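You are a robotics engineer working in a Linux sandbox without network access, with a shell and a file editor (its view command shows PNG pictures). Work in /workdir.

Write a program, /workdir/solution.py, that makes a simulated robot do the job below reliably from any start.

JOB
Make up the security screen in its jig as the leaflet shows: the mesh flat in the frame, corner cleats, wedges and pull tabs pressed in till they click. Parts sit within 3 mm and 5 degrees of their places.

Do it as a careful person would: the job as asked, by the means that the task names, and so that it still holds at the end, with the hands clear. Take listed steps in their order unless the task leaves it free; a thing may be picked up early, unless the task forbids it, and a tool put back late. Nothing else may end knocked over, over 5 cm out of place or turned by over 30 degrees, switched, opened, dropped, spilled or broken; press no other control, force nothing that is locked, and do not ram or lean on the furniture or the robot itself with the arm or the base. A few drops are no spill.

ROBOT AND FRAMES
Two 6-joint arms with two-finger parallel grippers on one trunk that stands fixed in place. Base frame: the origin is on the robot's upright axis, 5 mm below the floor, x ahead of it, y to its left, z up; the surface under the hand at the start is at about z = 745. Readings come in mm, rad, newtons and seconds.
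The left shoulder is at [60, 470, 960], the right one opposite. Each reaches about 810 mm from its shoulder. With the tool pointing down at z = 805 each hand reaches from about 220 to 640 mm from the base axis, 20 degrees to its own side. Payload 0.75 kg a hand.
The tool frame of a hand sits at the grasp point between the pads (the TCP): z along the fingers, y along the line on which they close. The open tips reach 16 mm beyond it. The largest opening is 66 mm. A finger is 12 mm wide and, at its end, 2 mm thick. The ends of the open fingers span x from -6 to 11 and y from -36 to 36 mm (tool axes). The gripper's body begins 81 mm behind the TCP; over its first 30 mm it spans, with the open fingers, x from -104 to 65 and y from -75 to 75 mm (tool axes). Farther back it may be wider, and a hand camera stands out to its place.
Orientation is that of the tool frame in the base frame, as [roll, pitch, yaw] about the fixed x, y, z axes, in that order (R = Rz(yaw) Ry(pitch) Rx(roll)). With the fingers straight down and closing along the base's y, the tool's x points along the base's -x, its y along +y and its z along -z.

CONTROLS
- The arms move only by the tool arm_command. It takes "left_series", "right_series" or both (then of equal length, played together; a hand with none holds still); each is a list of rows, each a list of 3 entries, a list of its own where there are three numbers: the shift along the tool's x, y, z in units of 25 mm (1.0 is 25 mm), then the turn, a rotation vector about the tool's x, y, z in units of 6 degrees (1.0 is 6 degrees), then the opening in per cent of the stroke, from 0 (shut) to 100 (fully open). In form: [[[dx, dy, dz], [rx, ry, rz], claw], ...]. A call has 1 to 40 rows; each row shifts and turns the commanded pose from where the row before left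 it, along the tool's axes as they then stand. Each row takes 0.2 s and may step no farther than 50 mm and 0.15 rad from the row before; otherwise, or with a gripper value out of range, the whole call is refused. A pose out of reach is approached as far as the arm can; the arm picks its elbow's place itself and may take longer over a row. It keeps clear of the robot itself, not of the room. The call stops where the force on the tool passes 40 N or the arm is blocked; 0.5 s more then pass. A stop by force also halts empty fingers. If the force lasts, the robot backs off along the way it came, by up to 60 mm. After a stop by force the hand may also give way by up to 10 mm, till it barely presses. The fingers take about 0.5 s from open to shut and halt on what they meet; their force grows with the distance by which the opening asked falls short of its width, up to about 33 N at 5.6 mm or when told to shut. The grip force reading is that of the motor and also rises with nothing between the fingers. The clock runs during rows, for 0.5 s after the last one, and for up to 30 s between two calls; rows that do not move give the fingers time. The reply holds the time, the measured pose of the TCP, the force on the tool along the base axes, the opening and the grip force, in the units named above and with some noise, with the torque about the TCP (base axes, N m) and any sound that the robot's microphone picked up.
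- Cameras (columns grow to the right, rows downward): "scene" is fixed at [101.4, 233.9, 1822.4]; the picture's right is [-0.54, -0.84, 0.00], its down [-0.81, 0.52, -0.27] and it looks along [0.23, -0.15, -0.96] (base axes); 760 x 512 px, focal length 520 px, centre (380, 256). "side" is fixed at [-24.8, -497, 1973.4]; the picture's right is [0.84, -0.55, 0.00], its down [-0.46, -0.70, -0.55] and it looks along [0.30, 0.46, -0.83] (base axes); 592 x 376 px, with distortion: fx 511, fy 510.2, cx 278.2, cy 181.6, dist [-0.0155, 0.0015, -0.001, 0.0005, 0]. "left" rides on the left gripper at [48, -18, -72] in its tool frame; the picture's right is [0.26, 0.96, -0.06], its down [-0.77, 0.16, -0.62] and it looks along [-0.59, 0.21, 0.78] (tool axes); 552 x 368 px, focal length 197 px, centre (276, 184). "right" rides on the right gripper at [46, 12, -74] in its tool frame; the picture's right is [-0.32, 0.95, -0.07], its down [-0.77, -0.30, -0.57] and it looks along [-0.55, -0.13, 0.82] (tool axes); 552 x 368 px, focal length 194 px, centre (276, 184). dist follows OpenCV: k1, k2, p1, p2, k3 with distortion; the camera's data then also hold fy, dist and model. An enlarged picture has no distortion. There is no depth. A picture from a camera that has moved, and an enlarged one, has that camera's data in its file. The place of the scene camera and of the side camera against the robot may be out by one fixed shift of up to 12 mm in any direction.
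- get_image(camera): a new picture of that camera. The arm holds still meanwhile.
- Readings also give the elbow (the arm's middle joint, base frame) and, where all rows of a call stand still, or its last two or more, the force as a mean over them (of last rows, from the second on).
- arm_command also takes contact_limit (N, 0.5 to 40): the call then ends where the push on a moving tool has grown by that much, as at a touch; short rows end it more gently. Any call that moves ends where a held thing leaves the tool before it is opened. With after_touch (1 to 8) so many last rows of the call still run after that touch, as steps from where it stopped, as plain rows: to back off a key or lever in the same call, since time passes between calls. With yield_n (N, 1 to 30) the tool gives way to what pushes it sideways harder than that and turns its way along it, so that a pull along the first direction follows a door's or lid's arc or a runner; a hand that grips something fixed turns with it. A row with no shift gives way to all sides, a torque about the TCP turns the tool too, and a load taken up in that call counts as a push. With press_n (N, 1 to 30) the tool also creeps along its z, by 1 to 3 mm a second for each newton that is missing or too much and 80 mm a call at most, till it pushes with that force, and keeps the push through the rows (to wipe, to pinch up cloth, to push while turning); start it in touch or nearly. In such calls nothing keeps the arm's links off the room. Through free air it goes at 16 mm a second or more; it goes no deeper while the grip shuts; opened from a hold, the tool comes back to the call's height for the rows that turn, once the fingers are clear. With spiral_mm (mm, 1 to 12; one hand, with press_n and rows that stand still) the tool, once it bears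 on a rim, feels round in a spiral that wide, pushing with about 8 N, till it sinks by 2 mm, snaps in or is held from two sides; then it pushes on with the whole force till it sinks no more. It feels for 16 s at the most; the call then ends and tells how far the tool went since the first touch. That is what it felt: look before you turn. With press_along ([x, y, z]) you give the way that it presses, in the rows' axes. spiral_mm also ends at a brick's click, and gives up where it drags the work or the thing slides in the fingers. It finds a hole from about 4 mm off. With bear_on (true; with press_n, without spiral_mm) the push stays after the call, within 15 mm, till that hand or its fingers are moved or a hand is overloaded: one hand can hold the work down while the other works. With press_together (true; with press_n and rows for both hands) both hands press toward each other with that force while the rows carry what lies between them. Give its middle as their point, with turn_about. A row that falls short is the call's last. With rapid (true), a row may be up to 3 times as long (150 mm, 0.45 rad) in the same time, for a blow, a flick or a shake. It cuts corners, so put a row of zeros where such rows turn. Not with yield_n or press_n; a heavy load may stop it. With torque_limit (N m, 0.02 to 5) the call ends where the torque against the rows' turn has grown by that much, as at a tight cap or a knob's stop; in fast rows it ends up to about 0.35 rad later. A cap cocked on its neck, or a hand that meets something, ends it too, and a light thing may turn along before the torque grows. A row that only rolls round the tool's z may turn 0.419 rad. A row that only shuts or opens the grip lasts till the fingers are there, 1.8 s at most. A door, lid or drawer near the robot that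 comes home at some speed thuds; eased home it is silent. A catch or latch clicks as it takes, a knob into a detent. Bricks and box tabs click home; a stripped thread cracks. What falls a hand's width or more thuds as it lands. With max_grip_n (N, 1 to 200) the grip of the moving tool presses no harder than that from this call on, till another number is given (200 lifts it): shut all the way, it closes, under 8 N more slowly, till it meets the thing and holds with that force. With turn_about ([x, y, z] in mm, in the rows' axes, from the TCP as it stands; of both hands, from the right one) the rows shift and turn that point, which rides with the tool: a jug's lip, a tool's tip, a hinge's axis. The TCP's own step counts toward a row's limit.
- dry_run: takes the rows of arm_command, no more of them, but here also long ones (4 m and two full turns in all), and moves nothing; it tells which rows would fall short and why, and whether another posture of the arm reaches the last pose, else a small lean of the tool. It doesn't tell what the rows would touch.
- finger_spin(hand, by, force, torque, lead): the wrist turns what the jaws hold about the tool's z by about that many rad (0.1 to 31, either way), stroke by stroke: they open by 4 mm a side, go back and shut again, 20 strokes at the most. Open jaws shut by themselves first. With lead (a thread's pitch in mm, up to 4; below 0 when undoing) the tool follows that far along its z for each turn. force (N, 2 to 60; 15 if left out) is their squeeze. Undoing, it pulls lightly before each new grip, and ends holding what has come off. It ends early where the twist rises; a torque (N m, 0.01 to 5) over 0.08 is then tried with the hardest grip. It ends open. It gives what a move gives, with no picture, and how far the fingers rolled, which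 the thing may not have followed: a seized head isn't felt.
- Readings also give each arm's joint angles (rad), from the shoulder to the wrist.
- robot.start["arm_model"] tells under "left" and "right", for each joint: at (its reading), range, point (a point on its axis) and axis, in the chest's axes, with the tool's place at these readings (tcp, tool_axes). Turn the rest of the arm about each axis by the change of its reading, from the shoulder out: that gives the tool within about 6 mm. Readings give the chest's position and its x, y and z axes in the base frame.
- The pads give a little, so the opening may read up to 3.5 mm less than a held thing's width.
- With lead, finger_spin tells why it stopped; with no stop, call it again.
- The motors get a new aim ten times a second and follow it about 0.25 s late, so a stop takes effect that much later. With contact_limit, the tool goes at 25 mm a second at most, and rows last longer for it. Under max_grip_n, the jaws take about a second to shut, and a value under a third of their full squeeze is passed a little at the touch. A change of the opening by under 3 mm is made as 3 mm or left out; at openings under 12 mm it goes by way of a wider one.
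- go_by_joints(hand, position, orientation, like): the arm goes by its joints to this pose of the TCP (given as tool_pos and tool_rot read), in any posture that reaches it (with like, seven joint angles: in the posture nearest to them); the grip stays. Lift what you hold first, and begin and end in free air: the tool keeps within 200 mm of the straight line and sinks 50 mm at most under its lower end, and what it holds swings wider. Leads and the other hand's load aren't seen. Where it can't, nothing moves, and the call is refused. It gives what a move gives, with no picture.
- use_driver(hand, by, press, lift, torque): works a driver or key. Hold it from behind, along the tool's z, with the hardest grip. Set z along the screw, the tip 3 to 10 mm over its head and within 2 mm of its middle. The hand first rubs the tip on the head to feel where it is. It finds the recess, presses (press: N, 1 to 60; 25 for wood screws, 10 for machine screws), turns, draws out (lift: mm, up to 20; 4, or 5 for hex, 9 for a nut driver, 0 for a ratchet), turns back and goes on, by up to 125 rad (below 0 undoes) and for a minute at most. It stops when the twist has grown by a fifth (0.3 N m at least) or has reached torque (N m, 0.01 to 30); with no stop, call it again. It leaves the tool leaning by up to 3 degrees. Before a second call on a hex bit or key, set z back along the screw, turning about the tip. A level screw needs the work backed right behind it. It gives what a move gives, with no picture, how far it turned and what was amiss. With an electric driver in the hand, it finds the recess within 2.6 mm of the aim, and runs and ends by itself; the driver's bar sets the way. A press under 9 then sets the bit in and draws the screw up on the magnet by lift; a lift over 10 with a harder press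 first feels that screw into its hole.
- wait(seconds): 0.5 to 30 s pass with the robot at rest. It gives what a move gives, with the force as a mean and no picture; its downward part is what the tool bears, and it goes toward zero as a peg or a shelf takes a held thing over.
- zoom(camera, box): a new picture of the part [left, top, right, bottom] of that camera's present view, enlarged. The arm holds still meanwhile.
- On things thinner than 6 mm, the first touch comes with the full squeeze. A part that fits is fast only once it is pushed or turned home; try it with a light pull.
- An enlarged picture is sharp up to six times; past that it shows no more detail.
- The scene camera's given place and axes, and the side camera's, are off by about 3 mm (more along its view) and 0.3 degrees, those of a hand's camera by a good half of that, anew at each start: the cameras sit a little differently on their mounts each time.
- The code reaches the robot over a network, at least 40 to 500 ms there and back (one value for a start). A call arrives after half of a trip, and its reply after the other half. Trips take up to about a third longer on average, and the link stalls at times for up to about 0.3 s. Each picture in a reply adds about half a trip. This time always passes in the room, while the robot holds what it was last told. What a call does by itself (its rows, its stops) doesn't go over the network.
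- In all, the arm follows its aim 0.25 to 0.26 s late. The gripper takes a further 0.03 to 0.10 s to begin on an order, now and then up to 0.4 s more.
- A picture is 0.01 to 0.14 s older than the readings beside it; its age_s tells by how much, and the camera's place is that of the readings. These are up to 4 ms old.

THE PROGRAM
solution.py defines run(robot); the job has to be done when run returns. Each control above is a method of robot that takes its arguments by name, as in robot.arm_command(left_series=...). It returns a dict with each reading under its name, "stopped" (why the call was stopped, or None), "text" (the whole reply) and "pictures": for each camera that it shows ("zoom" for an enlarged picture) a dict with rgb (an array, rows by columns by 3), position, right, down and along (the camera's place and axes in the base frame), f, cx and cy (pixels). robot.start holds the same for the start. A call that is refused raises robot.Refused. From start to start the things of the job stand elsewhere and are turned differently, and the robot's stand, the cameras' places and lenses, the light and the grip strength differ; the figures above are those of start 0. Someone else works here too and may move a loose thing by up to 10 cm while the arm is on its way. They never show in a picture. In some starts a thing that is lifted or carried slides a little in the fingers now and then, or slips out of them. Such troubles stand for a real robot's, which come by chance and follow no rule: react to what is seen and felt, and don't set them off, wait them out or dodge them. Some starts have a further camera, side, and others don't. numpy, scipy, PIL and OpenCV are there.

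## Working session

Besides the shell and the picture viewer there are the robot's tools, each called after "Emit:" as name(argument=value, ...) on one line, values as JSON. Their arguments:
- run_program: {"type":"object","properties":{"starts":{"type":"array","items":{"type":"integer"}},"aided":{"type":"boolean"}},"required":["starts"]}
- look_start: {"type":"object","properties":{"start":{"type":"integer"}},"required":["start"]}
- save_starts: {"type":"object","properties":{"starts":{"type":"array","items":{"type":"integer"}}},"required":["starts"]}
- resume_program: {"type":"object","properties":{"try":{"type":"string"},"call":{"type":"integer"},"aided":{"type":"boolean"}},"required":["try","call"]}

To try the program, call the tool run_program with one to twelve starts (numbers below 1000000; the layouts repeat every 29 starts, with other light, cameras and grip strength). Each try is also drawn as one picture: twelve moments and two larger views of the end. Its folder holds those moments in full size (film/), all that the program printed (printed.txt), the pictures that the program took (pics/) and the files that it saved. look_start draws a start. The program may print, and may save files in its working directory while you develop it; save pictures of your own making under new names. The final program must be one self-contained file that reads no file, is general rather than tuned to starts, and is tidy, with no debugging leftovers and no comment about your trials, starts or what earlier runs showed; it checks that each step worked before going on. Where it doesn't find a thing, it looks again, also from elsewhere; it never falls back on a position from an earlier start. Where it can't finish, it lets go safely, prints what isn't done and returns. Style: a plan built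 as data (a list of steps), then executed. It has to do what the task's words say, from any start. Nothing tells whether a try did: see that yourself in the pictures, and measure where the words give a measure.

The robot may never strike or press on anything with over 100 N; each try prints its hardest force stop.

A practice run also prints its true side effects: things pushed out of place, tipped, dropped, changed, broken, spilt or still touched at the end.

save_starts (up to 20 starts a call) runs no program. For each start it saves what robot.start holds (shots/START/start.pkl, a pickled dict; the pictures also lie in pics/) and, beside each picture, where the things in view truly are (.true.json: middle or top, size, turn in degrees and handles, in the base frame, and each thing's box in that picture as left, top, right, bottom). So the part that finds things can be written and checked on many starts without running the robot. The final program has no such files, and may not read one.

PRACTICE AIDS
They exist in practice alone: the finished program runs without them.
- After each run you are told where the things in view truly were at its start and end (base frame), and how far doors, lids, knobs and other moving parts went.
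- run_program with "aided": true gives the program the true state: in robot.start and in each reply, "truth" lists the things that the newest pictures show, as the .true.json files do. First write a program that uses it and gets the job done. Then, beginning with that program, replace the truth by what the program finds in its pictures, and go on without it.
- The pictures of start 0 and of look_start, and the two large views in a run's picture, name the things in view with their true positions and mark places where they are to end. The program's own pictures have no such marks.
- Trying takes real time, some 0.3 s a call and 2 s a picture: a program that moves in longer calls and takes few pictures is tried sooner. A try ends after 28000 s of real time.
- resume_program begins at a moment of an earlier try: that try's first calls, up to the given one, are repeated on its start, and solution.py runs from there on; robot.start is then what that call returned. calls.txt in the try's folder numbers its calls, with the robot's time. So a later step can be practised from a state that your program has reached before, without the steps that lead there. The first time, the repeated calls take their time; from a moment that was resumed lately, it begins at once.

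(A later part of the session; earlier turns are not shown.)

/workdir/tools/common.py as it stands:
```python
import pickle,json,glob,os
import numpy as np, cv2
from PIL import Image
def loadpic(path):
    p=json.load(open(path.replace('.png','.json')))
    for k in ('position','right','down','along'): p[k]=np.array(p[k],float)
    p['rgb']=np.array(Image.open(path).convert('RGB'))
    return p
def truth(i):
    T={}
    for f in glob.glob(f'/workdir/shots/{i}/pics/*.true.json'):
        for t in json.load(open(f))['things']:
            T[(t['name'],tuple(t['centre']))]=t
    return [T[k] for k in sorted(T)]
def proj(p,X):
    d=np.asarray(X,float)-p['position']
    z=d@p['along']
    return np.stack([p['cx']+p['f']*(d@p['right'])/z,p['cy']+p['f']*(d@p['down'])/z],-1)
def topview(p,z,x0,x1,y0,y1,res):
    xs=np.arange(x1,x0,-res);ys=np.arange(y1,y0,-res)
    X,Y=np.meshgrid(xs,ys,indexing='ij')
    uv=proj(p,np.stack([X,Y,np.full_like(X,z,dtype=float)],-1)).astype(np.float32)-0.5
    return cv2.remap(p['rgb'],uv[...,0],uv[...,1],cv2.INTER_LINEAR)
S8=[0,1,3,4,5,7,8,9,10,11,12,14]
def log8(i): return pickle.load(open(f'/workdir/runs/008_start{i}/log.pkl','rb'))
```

```bash
cd /workdir && cat src/c_match.py src/e_kin.py
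```

```text
# ---------------------------------------------------------------- matching models to pictures

Edges = namedtuple('Edges', 'points normals contrast weight blur')
Match = namedtuple('Match', 'motion information score share count')


class View:
    """A picture with the pose of its camera (x right, y down, z along the view)."""

    def __init__(self, picture, pose=None):
        self.rgb = np.asarray(picture['rgb'], np.float32)
        self.focal = picture['f']
        self.centre = np.array([picture['cx'], picture['cy']]) - 0.5
        self.size = np.array(self.rgb.shape[1::-1])
        self.told = shift(np.array(picture['position'], float))
        u, _, v = np.linalg.svd(np.array([picture[axis] for axis in ('right', 'down', 'along')], float).T)
        self.told[:3, :3] = u @ v
        self.pose = self.told if pose is None else pose
        self.smooth = cv2.GaussianBlur(self.rgb, (0, 0), 0.6)

    def project(self, points):
        """Pixels and depths of the points."""
        local = (np.asarray(points, float) - self.pose[:3, 3]) @ self.pose[:3, :3]
        return self.centre + self.focal * local[..., :2] / np.maximum(local[..., 2:], 1e-3), local[..., 2]

    def rays(self, pixels):
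        """Directions through the pixels, each of unit depth."""
        flat = (np.asarray(pixels, float) - self.centre) / self.focal
        return flat @ self.pose[:3, :2].T + self.pose[:3, 2]

    def shows(self, pixels, margin=4):
        return ((pixels > margin) & (pixels < self.size - 1 - margin)).all(-1)

    def woven(self, point):
        """A copy in which wire mesh near the point shows as a plain dark sheet, unlike its shadow."""
        size = int(WIRE_PITCH * self.focal / self.project(point)[1] / 2) * 2 + 3
        tone = np.log(self.smooth.mean(2) + 20)
        wires, gaps = (cv2.morphologyEx(tone, way, np.ones((size, size))) for way in (cv2.MORPH_OPEN, cv2.MORPH_CLOSE))
        weave = (gaps - wires) ** 2
        view = copy.copy(self)
        view.smooth = np.dstack([130 - 80 * weave / (weave + (0.04 + 2 * np.sqrt(np.percentile(weave, 25))) ** 2)] * 3)
        return view


def sample(image, pixels):
    pixels = pixels.astype(np.float32)
    return cv2.remap(image, pixels[..., 0], pixels[..., 1], cv2.INTER_LINEAR, borderMode=cv2.BORDER_REPLICATE)


def first_hits(view, pixels, bodies, floor):
    """Depth, point, normal and colour of what the models show at the pixels; the table is the backdrop."""
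    eye, rays = view.pose[:3, 3], view.rays(pixels)
    depth = (floor - eye[2]) / np.minimum(rays[:, 2], -1e-3)
    normals, colours = np.tile(Z, (len(rays), 1)), np.tile(np.array(GREY, float), (len(rays), 1))
    nearest = np.full(len(rays), np.inf)
    for shape, pose in bodies:
        hit, length, normal, colour = shape.cast(apply(inv(pose), eye), rays @ pose[:3, :3])
        nearer = length < nearest[hit]
        hit = hit[nearer]
        nearest[hit], normals[hit], colours[hit] = length[nearer], normal[nearer] @ pose[:3, :3].T, colour[nearer]
    return nearest, eye + rays * np.where(np.isfinite(nearest), nearest, depth)[:, None], normals, colours


def visible_edges(view, bodies, others, most=700):
    """Points on those edges of the bodies that should show in the view, with the contrast to expect."""
    eye, found = view.pose[:3, 3], []
    for shape, pose in bodies:
        points, tangents = apply(pose, shape.points), shape.tangents @ pose[:3, :3].T
        pixels, depth = view.project(points)
        run = view.project(points + Shape.SPACING * tangents)[0] - pixels
        rank = shape.rank / np.maximum(np.linalg.norm(run, axis=1), 1e-6)
        use = view.shows(pixels) & (depth > 20) & (rank < 0.3)
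        found.append((points[use], tangents[use], pixels[use], depth[use], unit(run[use]), rank[use],
                      shape.first[use] @ pose[:3, :3].T, shape.second[use] @ pose[:3, :3].T, shape.rounding[use]))
    found = [np.concatenate(column) for column in zip(*found)]
    facing = np.array([((eye - found[0]) * normals).sum(1) > 0 for normals in found[6:8]])
    use = np.flatnonzero(facing.any(0))
    use = use[np.argsort(found[5][use])[:3 * most]]
    points, tangents, pixels, depth, run, _, first, second, rounding = (column[use] for column in found)
    outline = ~facing.all(0)[use]
    across = run[:, ::-1] * (-1, 1)

    beside = np.vstack([pixels - 1.1 * across, pixels + 1.1 * across])
    hits = first_hits(view, beside, [*bodies, *others], points[:, 2].min(initial=eye[2]) - 1)
    depths, spots, normals, colours = (np.array(np.split(column, 2)) for column in hits)
    own = np.abs(((points - spots) * normals).sum(2)) < 0.1
    tones = np.log(colours * (0.65 + 0.35 * normals[..., 2:]) + 20)
    contrast = tones[1] - tones[0]
    strength = np.linalg.norm(contrast, axis=1)
    seen = (own | (depths > depth)).all(0) & ((strength > 0.02) | ~own.all(0) | (normals[0] != normals[1]).any(1))

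    skin = unit(np.cross(points - eye, tangents))
    skin = np.where(outline[:, None], skin * np.sign((skin * (first + second)).sum(1))[:, None], unit(first + second))
    points = points + rounding[:, None] * (skin - first - second)
    blur = np.hypot(1, np.where(outline, 0.1, 0.6) * rounding * view.focal / depth)
    sure = (strength > 0.45) & (colours[0] != colours[1]).any(1)
    use = np.flatnonzero(seen)[:most]
    return Edges(points[use], across[use], (unit(contrast) * sure[:, None])[use],
                 np.where(sure, 1.0, np.clip(strength, 0.25, 0.6))[use], blur[use])


def edge_rates(view, edges, pivot):
    """How far each edge point moves across its edge, in pixels, for each component of a twist."""
    pixels, depth = view.project(edges.points)
    slope = np.c_[edges.normals * view.focal, -(edges.normals * (pixels - view.centre)).sum(1)] / depth[:, None]
    slope = slope @ view.pose[:3, :3].T
    return np.c_[slope, np.cross(edges.points - pivot, slope)]


def edge_evidence(steps, contrast, half):
    """How much the steps of log colour look like the expected edges, from 0 to 1."""
    size = np.where(contrast.any(-1), np.maximum((steps * contrast).sum(-1), 0) / 2, np.linalg.norm(steps, axis=-1))
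    return size ** 2 / (size ** 2 + half ** 2)


def edge_peaks(view, edges, reach, count):
    """The likeliest picture edges across each model edge: their offsets in pixels and their evidence."""
    offsets = np.arange(-reach - 2, reach + 2.01, 0.5)
    lines = view.project(edges.points)[0][:, None] + offsets[:, None] * edges.normals[:, None]
    along = edges.normals[:, None, ::-1] * (-1, 1)
    profile = sum(sample(view.smooth, lines + k * along) for k in (-2.4, -1.2, 0, 1.2, 2.4)) / 5
    slope = np.linalg.norm(profile[:, 4:-2] - profile[:, 2:-4], axis=2)
    before, here, after = slope[:, :-2], slope[:, 1:-1], slope[:, 2:]
    tones = np.log(profile + 20)
    evidence = edge_evidence(tones[:, 7:-1] - tones[:, 1:-7], edges.contrast[:, None], 0.12)
    evidence *= (here >= before) & (here > after)
    places = offsets[4:-4] + np.clip(0.25 * (before - after) / np.minimum(before - 2 * here + after, -1e-6), -1, 1)
    best = np.argsort(-evidence, axis=1)[:, :count]
    return np.take_along_axis(places, best, 1), np.take_along_axis(evidence, best, 1)


def draws(covariance, count):
    """Twists spread by the covariance; the first is zero."""
    values, axes = np.linalg.eigh(covariance)
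    noise = np.random.default_rng(count).standard_normal((count, 6))
    noise[0] = 0
    return noise * np.sqrt(np.maximum(values, 0)) @ axes.T


def distinct(twists, scores, rates, apart, count):
    """The best twists that move the edges differently from each other."""
    metric, kept = rates.T @ rates / len(rates), []
    twists = twists[np.argsort(-scores)]
    while len(twists) and len(kept) < count:
        kept.append(twists[0])
        gaps = twists - twists[0]
        twists = twists[((gaps @ metric) * gaps).sum(1) > apart ** 2]
    return kept


def rough_twists(view, edges, pivot, doubt, count):
    """Searches widely, on a blurred picture, for twists that lay the model's edges near edges."""
    rates = edge_rates(view, edges, pivot)
    edges = Edges(*(column[:220] for column in edges))
    tones = np.log(view.smooth + 20)
    stiffness = np.linalg.inv(doubt)

    def scores(twists, blur):
        image = cv2.GaussianBlur(tones, (0, 0), blur)
        turns = Rotation.from_rotvec(twists[:, 3:]).as_matrix()
        pixels = view.project((edges.points - pivot) @ turns.transpose(0, 2, 1) + (pivot + twists[:, None, :3]))[0]
        steps = sample(image, pixels + 1.5 * blur * edges.normals) - sample(image, pixels - 1.5 * blur * edges.normals)
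        fit = edge_evidence(steps, edges.contrast.astype(np.float32), 0.25) @ edges.weight / edges.weight.sum()
        return fit - 0.004 * ((twists @ stiffness) * twists).sum(1)

    twists = 1.2 * draws(doubt, 2500)
    for blur, keep in ((4.0, 24), (2.5, 16)):
        best = distinct(twists, scores(twists, blur), rates, 1.5 * blur, keep)
        local = np.linalg.inv(stiffness + rates.T @ rates / len(rates) / (0.6 * blur) ** 2)
        twists = (np.array(best)[:, None] + draws(local, 60)).reshape(-1, 6)
    return distinct(twists, scores(twists, 2.0), rates, 6.0, count)


def settle(rates, peaks, edges, stiffness, pull, twists, windows):
    """Moves each twist to where the model's edges lie on peaks; gives the best, its fit and information."""
    places, evidence = (column.astype(np.float32) for column in peaks)
    products = (rates[:, :, None] * rates[:, None]).reshape(-1, 36)
    for window in windows:
        width = (window * edges.blur).astype(np.float32)
        moved = (twists @ rates.T).astype(np.float32)
        bond = evidence / (1 + ((places - moved[..., None]) / width[:, None]) ** 2) ** 2
        choice = bond.argmax(2)
        aims = places[np.arange(len(places)), choice]
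        bond = np.take_along_axis(bond, choice[..., None], 2)[..., 0] * edges.weight
        weights = bond / width ** 2
        information = (weights @ products).reshape(-1, 6, 6)
        twists = np.linalg.solve(information + stiffness, ((weights * aims) @ rates + stiffness @ pull)[..., None])[..., 0]
    best = np.argmax(bond.sum(1) - 0.7 * (((twists - pull) @ stiffness) * (twists - pull)).sum(1))
    return twists[best], bond[best].sum(), information[best]


def match(sights, bodies, pivot, doubt):
    """The rigid motion of the bodies that fits the pictures best.

    sights are pairs of a view and the other bodies in it; doubt is the covariance of a twist about the pivot.
    """
    stiffness = np.linalg.inv(doubt)
    nothing = Match(np.eye(4), np.zeros((6, 6)), -np.inf, 0.0, 0.0)

    def refined(motion, reach, starts, windows):
        moved = [Body(shape, motion @ pose) for shape, pose in bodies]
        about = apply(motion, pivot)
        traced = [(view, visible_edges(view, moved, others)) for view, others in sights]
        traced = [(view, edges) for view, edges in traced if len(edges.points) > 5]
        if not traced:
            return nothing
        rates = np.vstack([edge_rates(view, edges, about) for view, edges in traced])
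        peaks = [np.vstack(column) for column in zip(*(edge_peaks(*pair, reach, 2 + reach // 4) for pair in traced))]
        edges = Edges(*(np.concatenate(column) for column in zip(*(edges for _, edges in traced))))
        local = np.linalg.inv(stiffness + rates.T @ rates / len(rates) / (reach / 5) ** 2)
        pull = -twist_between(np.eye(4), motion, pivot)
        twist, fit, information = settle(rates, peaks, edges, stiffness, pull, draws(local, starts), windows)
        total = edges.weight.sum()
        score = fit - 0.3 * total - 0.7 * (twist - pull) @ stiffness @ (twist - pull)
        return Match(twisted(motion, twist, about), information, score, fit / total, fit)

    view, others = sights[0]
    edges = visible_edges(view, bodies, others)
    if len(edges.points) <= 5:
        return nothing
    rates = edge_rates(view, edges, pivot)
    spread = np.sqrt(((rates @ doubt) * rates).sum(1).mean())
    twists = rough_twists(view, edges, pivot, doubt, 3) if spread > 4 else [np.zeros(6)]
    trials = [refined(twisted(np.eye(4), twist, pivot), 12, 40, (4, 3, 2.5, 2, 1.5, 1.5)) for twist in twists]
    trials = [refined(trial.motion, 6, 8, (2.5, 2, 1.5, 1.5)) for trial in sorted(trials, key=lambda t: -t.score)[:2]]
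    return refined(max(trials, key=lambda trial: trial.score).motion, 4, 1, (1.5, 1.3, 1.3, 1.3))


def doubt_of(shifts, turns, axes=np.eye(3)):
    """The covariance of a twist from its deviations, in mm and degrees, along the given axes."""
    frame = np.kron(np.eye(2), axes[:3, :3])
    return frame @ np.diag(np.r_[np.ones(3) * shifts, np.ones(3) * turns * DEG] ** 2) @ frame.T


# ---------------------------------------------------------------- kinematics

UPPER_ARM, CRANK, FOREARM, HAND = 305.85, 0.196, 300.0, 199.75
JOINT_LOW = np.array([-2.9, -1.7, 0.25, -2.9, 0.2, -2.9])
JOINT_HIGH = np.array([2.9, 1.125, 2.9, 2.9, 2.09, 2.9])
DOWN = np.diag([-1.0, 1, -1, 1])


def chain(side, joints):
    """The tool pose, and the twist about the tool's origin that each joint makes."""
    pose, origins, axes = shift(SHOULDERS[side]), [], []
    angles = joints + np.array([0, CRANK, -CRANK, 0, 0, 0])
    for angle, axis, length in zip(angles, (Z, Y, Y, Z, Y, Z), (0, UPPER_ARM, FOREARM, 0, 0, HAND)):
        origins.append(pose[:3, 3])
        axes.append(pose[:3, :3] @ axis)
        pose = pose @ turn(angle * axis) @ shift(length * Z)
    return pose, np.c_[np.cross(axes, pose[:3, 3] - origins), axes].T


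def joints_of(side, poses):
    """The joint angles for one or many tool poses; the elbow is straight where they are out of reach."""
    wrist = poses[..., :3, 3] - HAND * poses[..., :3, 2] - SHOULDERS[side]
    x, y, z = np.moveaxis(wrist, -1, 0)
    cosine = (x * x + y * y + z * z - UPPER_ARM ** 2 - FOREARM ** 2) / (2 * UPPER_ARM * FOREARM)
    waist, bend = np.arctan2(y, x), np.arccos(np.clip(cosine, -1, 1))
    lean = np.arctan2(np.hypot(x, y), z) - np.arctan2(FOREARM * np.sin(bend), UPPER_ARM + FOREARM * np.cos(bend))
    forearm = Rotation.from_euler('ZY', np.stack([waist, lean + bend], -1)).as_matrix()
    hand = np.swapaxes(forearm, -1, -2) @ poses[..., :3, :3]
    return np.stack([waist, lean - CRANK, bend + CRANK, np.arctan2(hand[..., 1, 2], hand[..., 0, 2]),
                     np.arccos(np.clip(hand[..., 2, 2], -1, 1)), np.arctan2(hand[..., 2, 1], -hand[..., 2, 0])], -1)


class Calibration:
    """Where the tool and its camera truly are for given joint readings; it learns from each picture."""
    OFFSETS, SAG, BASE, SCALE, CAMERA = slice(0, 6), slice(6, 9), slice(9, 15), 15, slice(16, 22)
    DOUBTS = np.r_[0.012, 0.012, 0.012, 0.04, 0.04, 0.05, [0.005] * 3, [8.0] * 3, [0.005] * 3, 0.006,
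                   [1.6] * 3, [0.003] * 3]
    ANCHOR = np.array([480.0, 0.0, 760.0])

    def __init__(self, side, mount):
        self.side, self.mount = side, mount
        self.values, self.covariance = np.zeros(22), np.diag(self.DOUBTS ** 2)
        self.last_place = self.ANCHOR

    def errors(self, joints, values):
        """True joint angles less their readings."""
        upper, fore = np.sin(joints[..., 1] + CRANK), np.sin(joints[..., 1] + joints[..., 2])
        errors = np.zeros_like(joints) + values[self.OFFSETS]
        loads = np.stack([upper, fore, np.sin(joints[..., [1, 2, 4]].sum(-1))], -1)
        errors[..., [1, 2, 4]] += loads * values[self.SAG]
        return errors

    def base(self, values):
        return twisted(np.eye(4), values[self.BASE], self.ANCHOR)

    def in_world(self, pose, values):
        return self.base(values) @ shift((pose[:3, 3] - self.ANCHOR) * values[self.SCALE]) @ pose

    def tool(self, joints):
        return self.in_world(chain(self.side, joints + self.errors(joints, self.values))[0], self.values)

    def camera_in_tool(self, values):
        return twisted(self.mount, values[self.CAMERA])

    def camera(self, joints, values):
        tool = chain(self.side, joints + self.errors(joints, values))[0]
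        return self.in_world(tool @ self.camera_in_tool(values), values)

    def joints(self, poses):
        """The readings at which the tool truly has these poses."""
        poses = inv(self.base(self.values)) @ poses
        poses[..., :3, 3] = self.ANCHOR + (poses[..., :3, 3] - self.ANCHOR) / (1 + self.values[self.SCALE])
        true = joints_of(self.side, poses)
        return true - self.errors(true - self.values[self.OFFSETS], self.values)

    def rates(self, camera, pivot):
        """The twist of a camera pose, given as a function of the values, for a change of each value."""
        pose, steps = camera(self.values), np.diag(self.DOUBTS * 0.01)
        return np.array([twist_between(pose, camera(self.values + step), pivot) / step.sum() for step in steps]).T

    def wander(self, place):
        """The scene camera's map is not quite true to scale, so it holds less well far from the last look."""
        self.covariance[9:12, 9:12] += np.eye(3) * (0.003 * np.linalg.norm(place - self.last_place)) ** 2
        self.last_place = place

    def learn(self, view, camera, pivot, landmarks, others, least=0.45):
        """Corrects the values by where the landmarks show in the view; tells whether they were found."""
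        rates, play = self.rates(camera, pivot), doubt_of(0.25, 0.08)
        doubt = 2 * rates @ self.covariance @ rates.T + 9 * play
        view.pose = camera(self.values)
        found = match([(view, others)], landmarks, pivot, doubt)
        if found.share < least or found.count < 25:
            return False
        seen = -twist_between(np.eye(4), found.motion, pivot)
        damping = np.linalg.inv(np.eye(6) + 0.2 * found.information @ play) * 0.2
        pull = damping @ (found.information + np.linalg.inv(doubt)) @ seen
        self.covariance = np.linalg.inv(np.linalg.inv(self.covariance) + rates.T @ damping @ found.information @ rates)
        self.values = self.values + self.covariance @ rates.T @ pull
        view.pose = camera(self.values)
        self.report = (found.share, found.count, seen)
        return True
```

```bash
cd /workdir && cat src/d_bench.py; cat dev/env.py; cat tools/build.py; cat dev/x1.py
```

```text
# ---------------------------------------------------------------- what lies on the bench

# faces: the ways a part can lie, the usual ones first; tint: the weights of log colour that make it stand out.
Kind = namedtuple('Kind', 'name shape outline count symmetric tint faces rare_faces')
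YELLOWISH, GREENISH, LIGHT, DIM = (1.0, 0.3, -0.9), (-1.3, 1.4, -0.25), (0.3, 0.3, 0.3), (-0.35, -0.2, -0.05)
TABLE_HEIGHT = 742.0
HALF_TURN = turn(np.pi * Z)


def rolled(*angles):
    return [turn(angle * DEG * X) for angle in angles]


def trapezium(length, width, mitre=0.0):
    x, y = length / 2, width / 2
    return np.array([(-x, -y), (x, -y), (x - mitre, y), (mitre - x, y), (-x, -y)])


def part_kinds(scale):
    """The kinds of loose things, the large ones first."""
    angle = np.array([(-24, -24), (24, -24), (24, -9), (-9, -9), (-9, 24), (-24, 24), (-24, -24)])
    flat, toppled, anyhow = (rolled(0), []), (rolled(0), rolled(180, 90)), (rolled(0, 49, 90, 180), [])
    rows = (('board', board_solids(), trapezium(140, 156), 1, True, YELLOWISH, *flat),
            ('mesh', mesh_solids(), trapezium(178, 118), 1, True, DIM, *flat),
            ('long bar', bar_solids(FRAME_LONG, False), trapezium(239, 36, 36), 2, False, GREENISH, *toppled),
            ('short bar', bar_solids(FRAME_SHORT, True), trapezium(179, 36, 36), 2, False, GREENISH, *toppled),
            ('long wedge', wedge_solids(103.5, 92), trapezium(207, 16), 2, True, DIM, *anyhow),
            ('short wedge', wedge_solids(57, 56.4), trapezium(114, 16), 2, True, DIM, *anyhow),
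            ('cleat', cleat_solids(), angle, 4, False, LIGHT, *toppled),
            ('tab', tab_solids(), trapezium(28, 28), 2, True, DIM, rolled(90, 0), []))
    return {name: Kind(name, Shape(solids, scale), outline * scale, *rest) for name, solids, outline, *rest in rows}


class Thing:
    """A loose thing, with the covariance of its pose about its middle."""

    def __init__(self, kind, pose, doubt):
        self.kind, self.pose, self.doubt, self.seat = kind, pose, doubt, None

    @property
    def body(self):
        return Body(self.kind.shape, self.pose)

    @property
    def middle(self):
        return apply(self.pose, self.kind.shape.middle)


def lying(shape, face, x, y, yaw, floor):
    """The pose of a shape that lies on the given face, with its middle above (x, y)."""
    pose = turn(yaw * Z) @ face @ shift(-shape.middle)
    return shift(x, y, floor - apply(pose, shape.corners)[:, 2].min()) @ pose


class Plan:
    """The scene picture as seen from straight above, for finding outlines."""
    STEP, CORNER, SIZE = 2.5, np.array([100.0, -800.0]), (340, 640)

    def __init__(self, view):
        self.view, self.height = view, TABLE_HEIGHT + 10
        places = np.moveaxis(np.indices(self.SIZE), 0, -1) * self.STEP + self.CORNER
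        pixels = view.project(np.dstack([places, np.full(self.SIZE, self.height)]))[0]
        self.tones = cv2.GaussianBlur(np.log(sample(view.rgb, pixels) + 20), (0, 0), 0.9)
        middle = (np.abs(places - (450, 0)) < (150, 500)).all(2) & view.shows(pixels)
        self.tones -= np.median(self.tones[middle], axis=0)
        in_reach = np.min([np.linalg.norm(places - point[:2], axis=2) for point in SHOULDERS.values()], 0) < 780
        self.places, self.free = places, (view.shows(pixels) & in_reach).astype(np.uint8)

    def lifted(self, place, height):
        """Where a thing that shows at this place of the plan really is, if it is that high."""
        eye = self.view.pose[:3, 3]
        return eye[:2] + (place - eye[:2]) * (eye[2] - height) / (eye[2] - self.height)

    def is_free(self, place):
        return self.free[tuple(np.round((place - self.CORNER) / self.STEP).astype(int))]

    def shows_at(self, thing, place, yaw):
        """Whether an outline lies where the thing is known to be."""
        ways = 4 if thing.kind.name in ('tab', 'board') else 1 + thing.kind.symmetric
        swing = abs(wrap(ways * (heading(thing.pose) - yaw))) / ways * thing.kind.shape.radius
        gap = np.linalg.norm(self.lifted(place, thing.middle[2]) - thing.middle[:2])
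        return max(gap, swing) < (15 if thing.kind.name in ('mesh', 'board') else 6)

    def cover(self, body):
        """Rules out what the body hides."""
        eye, corners = self.view.pose[:3, 3], apply(body.pose, body.shape.corners)
        places = eye[:2] + (corners[:, :2] - eye[:2]) * (eye[2] - self.height) / (eye[2] - corners[:, 2:])
        cells = np.round((places - self.CORNER) / self.STEP)[:, ::-1].astype(np.int32)
        cv2.fillConvexPoly(self.free, cv2.convexHull(cells), 0)

    def outlines(self, corners, tint, count, yaws, where=True):
        """The best (score, place, yaw) at which a line through the corners shows, with the tint to its left."""
        slope = np.array(np.gradient(np.maximum(self.tones @ np.float32(tint), -0.08)))
        slope /= np.sqrt((slope ** 2).sum(0) + 0.02 ** 2)
        radius = np.linalg.norm(corners, axis=1).max()
        rim = int(radius / self.STEP) + 3
        slope = np.pad(slope, ((0, 0), (rim, rim), (rim, rim)))
        best, angles = np.zeros(self.SIZE, np.float32), np.zeros(self.SIZE)
        for yaw in np.arange(*yaws, 3.5 / radius):
            turned, sides = np.asarray(corners) @ turn(yaw * Z)[:2, :2].T, []
            for a, b in zip(turned, turned[1:]):
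                inward = np.float32(unit(b - a)[::-1] * (-1, 1))
                field = inward[0] * slope[0] + inward[1] * slope[1]
                points = np.linspace(a, b, 4 + int(np.linalg.norm(b - a) / 22))[1:-1] - inward
                cells = np.round(points / self.STEP).astype(int) + rim
                sides.append(sum(field[i:i + self.SIZE[0], j:j + self.SIZE[1]] for i, j in cells) / len(cells))
            score = 0.6 * sum(sides) / len(sides) + 0.4 * np.minimum.reduce(sides)
            angles[score > best] = yaw
            best = np.maximum(best, score)
        best, found = best * self.free * where, []
        for _ in range(count):
            cell = np.unravel_index(best.argmax(), self.SIZE)
            found.append((best[cell], self.places[cell], angles[cell]))
            best[np.linalg.norm(self.places - self.places[cell], axis=2) < 15] = 0
        return found


class Bench:
    """The jig and the things around it, as the scene camera shows them."""

    def __init__(self, robot):
        self.robot = robot
        self.things, self.fixtures = [], {}
        self.overview = self.scale = self.kinds = None

    @property
    def jig(self):
        return self.fixtures['jig'].pose

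    def bodies(self, *but):
        return [*self.fixtures.values(), *(thing.body for thing in self.things if thing not in but)]

    def of_kind(self, name):
        return [thing for thing in self.things if thing.kind.name == name]

    def look(self):
        self.overview = View(self.robot.get_image(camera='scene')['pictures']['scene'])
        return Plan(self.overview)

    def close_up(self, point, radius):
        view = self.overview
        pixel, depth = view.project(point)
        half = view.size * np.clip(view.focal * (radius + 15) / depth / view.size[1], 1 / 12, 1 / 2)
        pixel = np.clip(pixel, half, view.size - half)
        box = np.clip(np.r_[pixel - half, pixel + half], 0, np.tile(view.size, 2))
        return View(self.robot.zoom(camera='scene', box=box.tolist())['pictures']['zoom'])

    def find_jig(self):
        """Finds the jig, whose apparent size gives the size of all parts, and the leaflet behind it."""
        plan, trials = self.look(), []
        for scale in (0.94, 0.98, 1.02, 1.06):
            trials.append((*plan.outlines(trapezium(280, 220) * scale, YELLOWISH, 1, (0, np.pi))[0], scale))
        _, place, yaw, scale = max(trials, key=lambda trial: trial[0])
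        pose = shift(*place, TABLE_HEIGHT + PLATE * scale) @ turn((yaw - np.pi) * Z)
        view = self.close_up(pose[:3, 3], 185)
        eye = view.pose[:3, 3]
        for size in (5.0, 1.0):
            ray = np.r_[unit(pose[:3, 3] - eye), 0, 0, 0] * 5 * size
            doubt = doubt_of(size, (0.02, 0.02, 0.3 * size)) + np.outer(ray, ray)
            found = match([(view, [])], [Body(Shape(jig_solids(), scale), pose)], pose[:3, 3], doubt)
            pose = found.motion @ pose
            ratio = (eye[2] - TABLE_HEIGHT) / (eye[2] - pose[2, 3] + PLATE * scale)
            pose[:3, 3], scale = eye + ratio * (pose[:3, 3] - eye), scale * ratio
        if found.share < 0.35:
            raise Trouble('the jig is not to be seen')
        self.scale, self.kinds = scale, part_kinds(scale)
        self.fixtures['jig'] = Body(Shape(jig_solids(), scale), pose)

        behind = (plan.places - pose[:2, 3]) @ pose[:2, :2]
        where = (np.abs(behind[..., 0]) < 250) & (behind[..., 1] > 110) & (behind[..., 1] < 330)
        lower_edge = [(x, 0) for x in (-215, -100, 0, 100, 215)]
        score, place, yaw = plan.outlines(lower_edge, LIGHT, 1, (-120 * DEG, -60 * DEG), where)[0]
        if score > 0.2:
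            self.fixtures['leaflet'] = Body(Shape(leaflet_solids()), shift(*place, TABLE_HEIGHT) @ turn(yaw * Z))

    def floor_under(self, points, *but):
        """The height of the known surface under each point."""
        eye = np.r_[np.mean(points, 0)[:2], 1e5]
        rays, heights = np.c_[points[:, :2], np.full(len(points), TABLE_HEIGHT)] - eye, np.full(len(points), TABLE_HEIGHT)
        for shape, pose in self.bodies(*but):
            hit, length = shape.cast(apply(inv(pose), eye), rays @ pose[:3, :3])[:2]
            heights[hit] = np.maximum(heights[hit], eye[2] + length * rays[hit, 2])
        return heights

    def support(self, kind, face, place, yaw):
        """The height of what a thing at this place would lie on, and whether it would lie level."""
        shape = kind.shape
        if kind.name == 'board':
            return TABLE_HEIGHT, True
        if kind.name == 'mesh' and 'rest' not in self.fixtures:
            return TABLE_HEIGHT + REST_HEIGHT, True
        floors = self.floor_under(apply(lying(shape, face, *place, yaw, 0), shape.points[shape.rank < 0.1]))
        low, floor = np.percentile(floors, (20, 75))
        for board in self.of_kind('board'):
            parallel = abs(wrap(4 * (yaw - heading(board.pose)))) < 4 * 8 * DEG
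            on_it = np.abs(apply(inv(board.pose), np.r_[place, 0])[:2]).max() < 80 * self.scale
            if 'wedge' in kind.name and parallel and on_it and face[2, 2] > 0.99:
                return TABLE_HEIGHT + BOARD_FLOOR * self.scale, True
        return floor, floor - low < 1

    def examine(self, plan, kind, place, yaw, faces):
        """Takes a closer look at an outline; gives the share of edges that fit, and the thing."""
        shape, trials, view = kind.shape, [], None
        for face in faces:
            floor, level = self.support(kind, face, place, yaw)
            lean = 1.0 if level else 4.0
            x, y = plan.lifted(place, floor + 0.7 * np.ptp(apply(face, shape.corners)[:, 2]))
            if not view:
                view = self.close_up([x, y, floor], shape.radius)
                view = view.woven([x, y, floor]) if kind.name == 'mesh' else view
            ways = 4 if shape.radius < 45 or kind.name == 'board' else 2
            for way in range(ways // 2 if kind.symmetric and abs(face[2, 2]) > 0.99 else ways):
                pose = lying(shape, face, x, y, yaw + way * 2 * np.pi / ways, floor)
                axes = turn(heading(pose) * Z)
                roll = 4.0 if kind.name == 'tab' else 0.5 * lean ** 2
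                slack = 9.0 if kind.name in ('mesh', 'board') else 4.0
                doubt = doubt_of((slack, slack, 0.2 * lean ** 2), (roll, 0.1 * lean ** 2, 220 / shape.radius), axes)
                found = match([(view, self.bodies())], [Body(shape, pose)], apply(pose, shape.middle), doubt)
                left = doubt_of((1.5 * lean, 1.5 * lean, lean), (2 * roll + 2, lean, 50 / shape.radius), axes)
                usual = 0.15 * found.count * (face is kind.faces[0])
                trials.append((found.score + usual, found.share, Thing(kind, found.motion @ pose, left)))
            if level and floor > TABLE_HEIGHT + 1 and trials[0][1] > 0.6:
                break
        DEBUG.append((kind.name, place, [(round(a), round(b, 2)) for a, b, _ in trials]))
        return max(trials, key=lambda trial: trial[0])[1:]

    def find(self, plan, kind, before):
        """Adds the things of this kind that the plan shows; those known from before need no closer look."""
        doubtful = []
        for thing in self.of_kind(kind.name):
            plan.cover(thing.body)
        wanted = kind.count - len(self.of_kind(kind.name))
        yaws = (0, np.pi * (2 - kind.symmetric))
        for score, place, yaw in plan.outlines(kind.outline, kind.tint, 14, yaws) if wanted else []:
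            if not wanted or score < 0.4 or not plan.is_free(place):
                continue
            same = [thing for thing in before if thing.kind is kind and plan.shows_at(thing, place, yaw)]
            share, thing = (1, same[0]) if same else self.examine(plan, kind, place, yaw, kind.faces)
            if share < 0.45 and score > 0.7 and kind.rare_faces:
                share, thing = self.examine(plan, kind, place, yaw, kind.faces + kind.rare_faces)
            thing.marks = (score, share)
            if score + share > (1.0 if kind.name == 'board' else 1.3):
                self.things.append(thing)
                wanted -= 1
                if kind.name != 'board':
                    plan.cover(thing.body)
            elif score + share > 1.0:
                doubtful.append((score + share, place, thing))
        for _, place, thing in sorted(doubtful, key=lambda row: -row[0]):
            if wanted and plan.is_free(place):
                self.things.append(thing)
                plan.cover(thing.body)
                wanted -= 1

    def survey(self):
        """Finds all loose things anew."""
        plan, before = self.look(), [thing for thing in self.things if not thing.seat]
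        self.things = [thing for thing in self.things if thing.seat]
        if 'leaflet' in self.fixtures:
            plan.cover(self.fixtures['leaflet'])
        for kind in self.kinds.values():
            self.find(plan, kind, before)
        for board in set(self.of_kind('board')) - set(before):
            self.things.remove(board)
            self.things.append(self.examine(plan, board.kind, board.middle[:2], heading(board.pose), rolled(0))[1])
            self.things[-1].marks = board.marks
        for mesh in self.of_kind('mesh'):
            under = shift(*mesh.middle[:2], TABLE_HEIGHT) @ turn(heading(mesh.pose) * Z)
            self.fixtures.setdefault('rest', Body(Shape(rest_solids()), under))


DEBUG = []
import sys,glob,pickle,time,os
os.environ.setdefault('OMP_NUM_THREADS','1');os.environ.setdefault('OPENBLAS_NUM_THREADS','1')
sys.path.insert(0,'/workdir/tools')
from common import loadpic,log8,S8,truth,Image
for f in sorted(glob.glob('/workdir/src/*.py')): exec(compile(open(f).read(),f,'exec'))
np.set_printoptions(linewidth=200,suppress=True,precision=2)
def overlay(view,bodies,others=(),g=0.7,im=None,col=(0,255,255)):
    if im is None: im=np.ascontiguousarray((255*(view.rgb/255.)**g).astype('uint8'))
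    e=visible_edges(view,bodies,list(others))
    if len(e.points)==0: return im
    pl,ev=edge_peaks(view,e,3,2); ok=((abs(pl)<1.2*e.blur[:,None])&(ev>.3)).any(1)
    for u,o in zip(view.project(e.points)[0],ok): cv2.circle(im,(int(u[0]*16),int(u[1]*16)),12,col if o else (255,0,0),-1,cv2.LINE_AA,4)
    return im
def sheet(ims,cols=3,w=480,out='/tmp/a.png'):
    h=int(w*ims[0].shape[0]/ims[0].shape[1]); ims=[cv2.resize(i,(w,h),interpolation=cv2.INTER_AREA) for i in ims]
    while len(ims)%cols: ims.append(ims[0]*0)
    Image.fromarray(np.vstack([np.hstack(ims[k:k+cols]) for k in range(0,len(ims),cols)])).save(out)
def label(im,t): cv2.putText(im,t,(4,16),0,.55,(0,0,0),3);cv2.putText(im,t,(4,16),0,.55,(255,255,0),1); return im
def readpose(s,h):
    T=shift(np.array(s[h+'_tool_pos'],float));T[:3,:3]=Rotation.from_euler('xyz',s[h+'_tool_rot']).as_matrix();return T
class FakeScene:
    def __init__(s,i):
        L=log8(i); s.L=L
        s.full=[l for l in L if l[0]=='pic' and l[2]=='full'][0]; s.truth=pickle.load(open('/workdir/dev/truth%d.pkl'%i,'rb')); s.full=s.full[4]
        T=[l[1]['rgb'].astype('f4') for l in L if l[0]=='tile']; F=cv2.resize(s.full['rgb'].astype('f4'),(2280,1536))
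        for k in range(9):
            r=F[k//3*512:][:512,k%3*760:][:,:760]; T[k]=T[k]*np.median((r+1)/(T[k]+1))
        s.big=np.vstack([np.hstack(T[k:k+3]) for k in(0,3,6)]); s.n=0
    def get_image(s,camera): return {'pictures':{'scene':s.full}}
    def zoom(s,camera,box):
        s.n+=1; l,t,r,b=box; k=760/(r-l); p=dict(s.full); p.update(f=p['f']*k,cx=(p['cx']-l)*k,cy=(p['cy']-t)*k)
        M=np.array([[3/k,0,3*l+1.5/k-.5],[0,3/k,3*t+1.5/k-.5]])
        p['rgb']=np.clip(cv2.warpAffine(s.big,M,(760,512),flags=cv2.WARP_INVERSE_MAP|cv2.INTER_CUBIC),0,255).astype('u1')
        return {'pictures':{'zoom':p}}
def loadbench(i):
    s,F,T=pickle.load(open('/workdir/dev/bench/bench%d.pkl'%i,'rb')); b=Bench(None); b.scale=s; b.kinds=part_kinds(s)
    b.fixtures={k:Body({'jig':Shape(jig_solids(),s),'leaflet':Shape(leaflet_solids()),'rest':Shape(rest_solids())}[k],v) for k,v in F.items()}
    b.things=[Thing(b.kinds[n],p,doubt_of(1,1)) for n,p in T]; return b
import sys,glob
src=''.join(open(f).read() for f in sorted(glob.glob('/workdir/src/*.py')))
for f in sys.argv[1:]: src+='\n\n'+open(f).read()
compile(src,'solution.py','exec'); open('/workdir/solution.py','w').write(src); print(len(src.splitlines()),'lines')
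import pickle
def run(robot):
    h='left'; LOG=[]
    def rp(s):
        T=shift(np.array(s[h+'_tool_pos'],float));T[:3,:3]=Rotation.from_euler('xyz',s[h+'_tool_rot']).as_matrix();return T
    S=dict(T=rp(robot.start),claw=0,last=robot.start)
    def rows(Q):
        R=[]
        for q in Q:
            T=chain(h,q)[0]; d=inv(S['T'])@T; S['T']=T; R.append([(d[:3,3]/25).tolist(),(rotvec(d)/DEG/6).tolist(),S['claw']])
        return R
    def send(Q,tag,**k):
        r=S['last']=robot.arm_command(left_series=rows(Q),**k); LOG.append((tag,Q[-1],joints_of(h,rp(r)),r[h+'_force'],r[h+'_torque'],r['stopped'],r['time'],r['text'])); return r
    def go(q,tag,n=None,**k):
        q0=joints_of(h,S['T']); n=n or int(np.abs(q-q0).max()/0.05)+1
        return send(list(np.linspace(q0,q,n+1)[1:]),tag,**k)
    def sync(q):
        T=S['T']=chain(h,q)[0]; robot.go_by_joints(hand=h,position=T[:3,3].tolist(),orientation=Rotation.from_matrix(T[:3,:3]).as_euler('xyz').tolist())
    P=lambda x,y,z,lean=0: joints_of(h,shift(x,y,z)@turn(-0.74*Z)@turn(-lean*Y)@DOWN)
    q=P(452,110,830); sync(q)
    T=S['T'].copy()
    for k in range(8): send([q],'zero')
    for k in range(8): send([q+(k%2)*1e-5],'tiny')
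    for k in range(25): send([q+np.eye(6)[0]*k*1e-3],'waist')
    q=q+np.eye(6)[0]*24e-3
    for k in range(25): send([q+np.eye(6)[4]*k*1e-3],'pitch')
    q=q+np.eye(6)[4]*24e-3
    for k in range(25): send([q+np.eye(6)[3]*k*1e-3],'roll')
    q=q+np.eye(6)[3]*24e-3
    for k in range(25): send([q+np.eye(6)[2]*k*1e-3],'elbow')
    T=S['T'].copy()
    for k in range(25): send([joints_of(h,shift(0,0,-.7*k)@T)],'down')
    for q1 in(1.1,1.14,1.17,1.2,1.22,1.25):
        r=go(np.array([-.2,q1,.4,0,.7,0]),'limit'); print(q1,r['left_joint angles'],r['stopped'])
    pickle.dump(LOG,open('log.pkl','wb'))
```

View /workdir/start0/pics/000_scene.png

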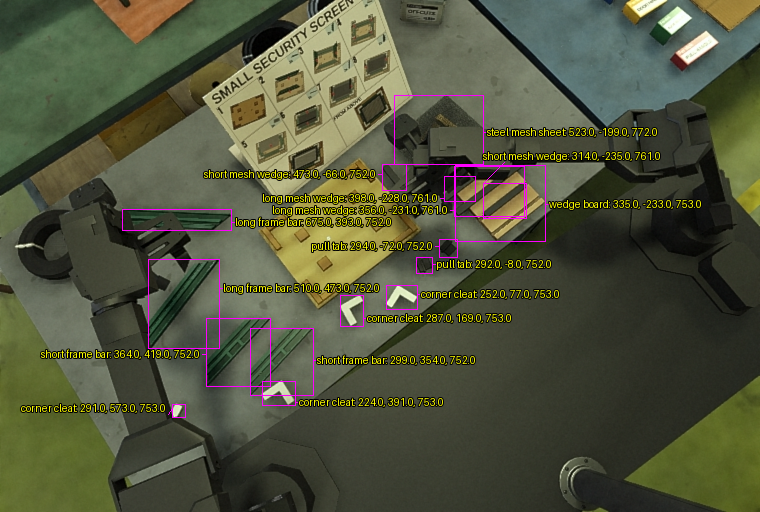

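```bash
cd /workdir; ls runs runs/010_start0 shots shots/0 shots/0/pics pics; cat tools/common.py; cat dev/t_hand.py dev/t_survey.py; cat tools/mont.py; python3 -c "
import pickle
t=pickle.load(open('dev/truth0.pkl','rb'))
for x in t: print(x)"
```

```text
pics:

runs:
002_start3
003_start0
004_start0
005_start0
006_start0
007_start0
008_start0
008_start1
008_start10
008_start11
008_start12
008_start14
008_start3
008_start4
008_start5
008_start7
008_start8
008_start9
009_start0
010_start0

runs/010_start0:
calls.txt
film
film.png
log.pkl
pics
printed.txt
solution.py

shots:
0
1
10
11
12
13
14
2
3
4
5
6
7
8
9

shots/0:
pics
start.pkl

shots/0/pics:
000_left.json
000_left.png
000_left.true.json
000_right.json
000_right.png
000_right.true.json
000_scene.json
000_scene.png
000_scene.true.json
000_side.json
000_side.png
000_side.true.json
import pickle,json,glob,os
import numpy as np, cv2
from PIL import Image
def loadpic(path):
    p=json.load(open(path.replace('.png','.json')))
    for k in ('position','right','down','along'): p[k]=np.array(p[k],float)
    p['rgb']=np.array(Image.open(path).convert('RGB'))
    return p
def truth(i):
    T={}
    for f in glob.glob(f'/workdir/shots/{i}/pics/*.true.json'):
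        for t in json.load(open(f))['things']:
            T[(t['name'],tuple(t['centre']))]=t
    return [T[k] for k in sorted(T)]
def proj(p,X):
    d=np.asarray(X,float)-p['position']
    z=d@p['along']
    return np.stack([p['cx']+p['f']*(d@p['right'])/z,p['cy']+p['f']*(d@p['down'])/z],-1)
def topview(p,z,x0,x1,y0,y1,res):
    xs=np.arange(x1,x0,-res);ys=np.arange(y1,y0,-res)
    X,Y=np.meshgrid(xs,ys,indexing='ij')
    uv=proj(p,np.stack([X,Y,np.full_like(X,z,dtype=float)],-1)).astype(np.float32)-0.5
    return cv2.remap(p['rgb'],uv[...,0],uv[...,1],cv2.INTER_LINEAR)
S8=[0,1,3,4,5,7,8,9,10,11,12,14]
def log8(i): return pickle.load(open(f'/workdir/runs/008_start{i}/log.pkl','rb'))
exec(open('/workdir/dev/env.py').read())
for i in map(int,sys.argv[1:]):
    b=loadbench(i); L=log8(i); out=[]; ims=[]
    for h in('left','right'):
        E=np.eye(4); first=True; txt=[]
        for k,l in enumerate([l for l in L if l[0]=='pic' and l[1]==h]):
            if 0<k<5: continue
            v=View(l[4]); rp=readpose(l[3],h); v.pose=E@v.told; tool=E@rp
            marks=[b.fixtures['jig']]+[t.body for t in b.things if t.kind.name!='mesh']
            oth=[Body(Shape(finger_solids(l[3][h+'_grip_width'])),tool),b.fixtures['leaflet']]+[t.body for t in b.of_kind('mesh')]
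            t0=time.time(); m=match([(v,oth)],marks,tool[:3,3],doubt_of(9,3.5) if first else doubt_of(6,1.5)); first=False
            v.pose=inv(m.motion)@v.pose; T=v.pose@inv(v.told)@rp; tw=twist_between(rp,T)
            E=shift(tw[:3])@turn(tw[3:],rp[:3,3])
            oth[0]=Body(oth[0].shape,T); ims.append((m.share,label(overlay(v,marks,oth),'%d %s %d %.2f'%(i,h,k,m.share))))
            out.append((h,l[3],l[5],v.told,v.pose,m.information,m.share)); txt.append('%.2f'%m.share+(str(np.r_[tw[:3],tw[3:]/DEG].round(0).astype(int)) if k in(0,5) else ''))
        print(i,h,' '.join(txt),'t%.1f'%(time.time()-t0))
    pickle.dump((out,ims),open('/tmp/hand%d.pkl'%i,'wb'))
exec(open('/workdir/dev/env.py').read())
NAME={'board':'wedge board','mesh':'steel mesh sheet','long bar':'long frame bar','short bar':'short frame bar','long wedge':'long mesh wedge','short wedge':'short mesh wedge','cleat':'corner cleat','tab':'pull tab'}
for i in map(int,sys.argv[2:]):
    r=FakeScene(i); b=Bench(r); t0=time.time(); b.find_jig(); t1=time.time(); DEBUG.clear(); b.survey()
    s=[t['size'][0] for t in r.truth if 'long frame' in t['name']][0]/240
    print('start',i,'scale %.3f true %.3f'%(b.scale,s),'t %.1f %.1f'%(t1-t0,time.time()-t1),'n',len(b.things),'zooms',r.n,'leaf',b.fixtures['leaflet'].pose[:2,3] if 'leaflet' in b.fixtures else None)
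    if sys.argv[1]=='v':
        for d in DEBUG: print('  ',*[str(x).replace('np.float64','') for x in d])
    E=[]
    for th in b.things:
        t=min([t for t in r.truth if t['name']==NAME[th.kind.name]],key=lambda t:np.linalg.norm(th.middle-t['centre']))
        E.append((th,t,th.middle-t['centre']))
    m=np.median([e[2] for e in E],0)
    for th,t,e in E:
        tilt=np.degrees(np.arccos(th.pose[2,2])); dy=np.degrees(np.arctan2(th.pose[1,0],th.pose[0,0]))-t['yaw']-90*(th.kind.name=='cleat'); per=180 if th.kind.symmetric else 360; dy=(dy+per/2)%per-per/2
        if np.linalg.norm((e-m)[:2])>7 or abs((e-m)[2])>3.5 or abs(dy)>3 or abs(tilt-t['tilt'])>6: print('   BAD',th.kind.name,t['centre'],e-m,round(dy),round(tilt),t['tilt'],np.array(th.marks))
    print('   ',' '.join('%s:%d/%d'%(th.kind.name.split()[-1][:2],100*th.marks[0],100*th.marks[1]) for th in b.things))
    pickle.dump((b.scale,{k:v.pose for k,v in b.fixtures.items()},[(t.kind.name,t.pose) for t in b.things]),open('/tmp/bench%d.pkl'%i,'wb'))
import sys,os
import numpy as np
from PIL import Image, ImageDraw
def mont(files,out,cols=2,scale=1.0,g=1.0):
    ims=[Image.open(f).convert('RGB') for f in files]
    if g!=1: ims=[Image.fromarray((255*(np.array(i)/255.)**g).astype('uint8')) for i in ims]
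    ims=[i.resize((int(i.width*scale),int(i.height*scale)),Image.LANCZOS) for i in ims]
    w=max(i.width for i in ims);h=max(i.height for i in ims)
    W=Image.new('RGB',(w*cols,h*((len(ims)+cols-1)//cols)))
    d=ImageDraw.Draw(W)
    for j,im in enumerate(ims):
        W.paste(im,((j%cols)*w,(j//cols)*h)); d.text(((j%cols)*w+3,(j//cols)*h+3),files[j].split('/')[-1],fill=(255,255,0))
    W.save(out)
if __name__=='__main__':
    mont(sys.argv[4:],sys.argv[1],int(sys.argv[2]),float(sys.argv[3]),float(os.environ.get('G',1)))
{'name': 'corner cleat', 'centre': [224.0, 391.0, 753.0], 'size': [48.0, 48.0, 16.0], 'yaw': 1.0, 'tilt': 0, 'foot_top_z': [745.0, 760.0]}
{'name': 'corner cleat', 'centre': [252.0, 77.0, 753.0], 'size': [48.0, 48.0, 16.0], 'yaw': 25.0, 'tilt': 0, 'foot_top_z': [745.0, 760.0]}
{'name': 'corner cleat', 'centre': [287.0, 169.0, 753.0], 'size': [48.0, 48.0, 16.0], 'yaw': 87.0, 'tilt': 0, 'foot_top_z': [745.0, 760.0]}
{'name': 'corner cleat', 'centre': [291.0, 573.0, 753.0], 'size': [48.0, 48.0, 16.0], 'yaw': 123.0, 'tilt': 0, 'foot_top_z': [745.0, 760.0]}
{'name': 'long frame bar', 'centre': [510.0, 473.0, 752.0], 'size': [240.0, 36.0, 14.0], 'yaw': -66.0, 'tilt': 0, 'foot_top_z': [745.0, 759.0]}
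{'name': 'long frame bar', 'centre': [675.0, 393.0, 752.0], 'size': [240.0, 36.0, 14.0], 'yaw': 54.0, 'tilt': 0, 'foot_top_z': [745.0, 759.0]}
{'name': 'long mesh wedge', 'centre': [356.0, -231.0, 761.0], 'size': [207.0, 16.0, 15.0], 'yaw': -85.0, 'tilt': 0, 'foot_top_z': [754.0, 769.0]}
{'name': 'long mesh wedge', 'centre': [398.0, -228.0, 761.0], 'size': [207.0, 16.0, 15.0], 'yaw': -85.0, 'tilt': 0, 'foot_top_z': [754.0, 769.0]}
{'name': 'pull tab', 'centre': [292.0, -8.0, 752.0], 'size': [32.0, 13.0, 29.0], 'yaw': -11.0, 'tilt': 90, 'foot_top_z': [745.0, 758.0]}
{'name': 'pull tab', 'centre': [294.0, -72.0, 752.0], 'size': [32.0, 13.0, 29.0], 'yaw': -77.0, 'tilt': 90, 'foot_top_z': [745.0, 758.0]}
{'name': 'short frame bar', 'centre': [299.0, 354.0, 752.0], 'size': [179.0, 36.0, 14.0], 'yaw': -75.0, 'tilt': 0, 'foot_top_z': [745.0, 759.0]}
{'name': 'short frame bar', 'centre': [364.0, 419.0, 752.0], 'size': [179.0, 36.0, 14.0], 'yaw': -74.0, 'tilt': 0, 'foot_top_z': [745.0, 759.0]}
{'name': 'short mesh wedge', 'centre': [314.0, -235.0, 761.0], 'size': [114.0, 16.0, 15.0], 'yaw': 95.0, 'tilt': 0, 'foot_top_z': [754.0, 769.0]}
{'name': 'short mesh wedge', 'centre': [473.0, -66.0, 752.0], 'size': [114.0, 16.0, 15.0], 'yaw': 3.0, 'tilt': 0, 'foot_top_z': [745.0, 760.0]}
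{'name': 'steel mesh sheet', 'centre': [523.0, -199.0, 772.0], 'size': [180.0, 120.0, 2.0], 'yaw': -80.0, 'tilt': 0, 'foot_top_z': [771.0, 773.0]}
{'name': 'wedge board', 'centre': [335.0, -233.0, 753.0], 'size': [140.0, 156.0, 16.0], 'yaw': -85.0, 'tilt': 0, 'foot_top_z': [745.0, 761.0]}
{'name': 'pull handle box', 'centre': [375.0, -853.0, 758.0], 'size': [106.0, 43.0, 26.0], 'yaw': -87.0, 'tilt': 0, 'foot_top_z': [745.0, 771.0]}
{'name': 'leaflet', 'centre': [704.0, -3.0, 873.0], 'size': [406.0, 186.0, 256.0], 'yaw': -81.0, 'tilt': 0, 'foot_top_z': [745.0, 1001.0]}
{'name': 'mesh rest', 'centre': [527.0, -199.0, 758.0], 'size': [93.0, 52.0, 26.0], 'yaw': -74.0, 'tilt': 0, 'foot_top_z': [745.0, 771.0]}
```

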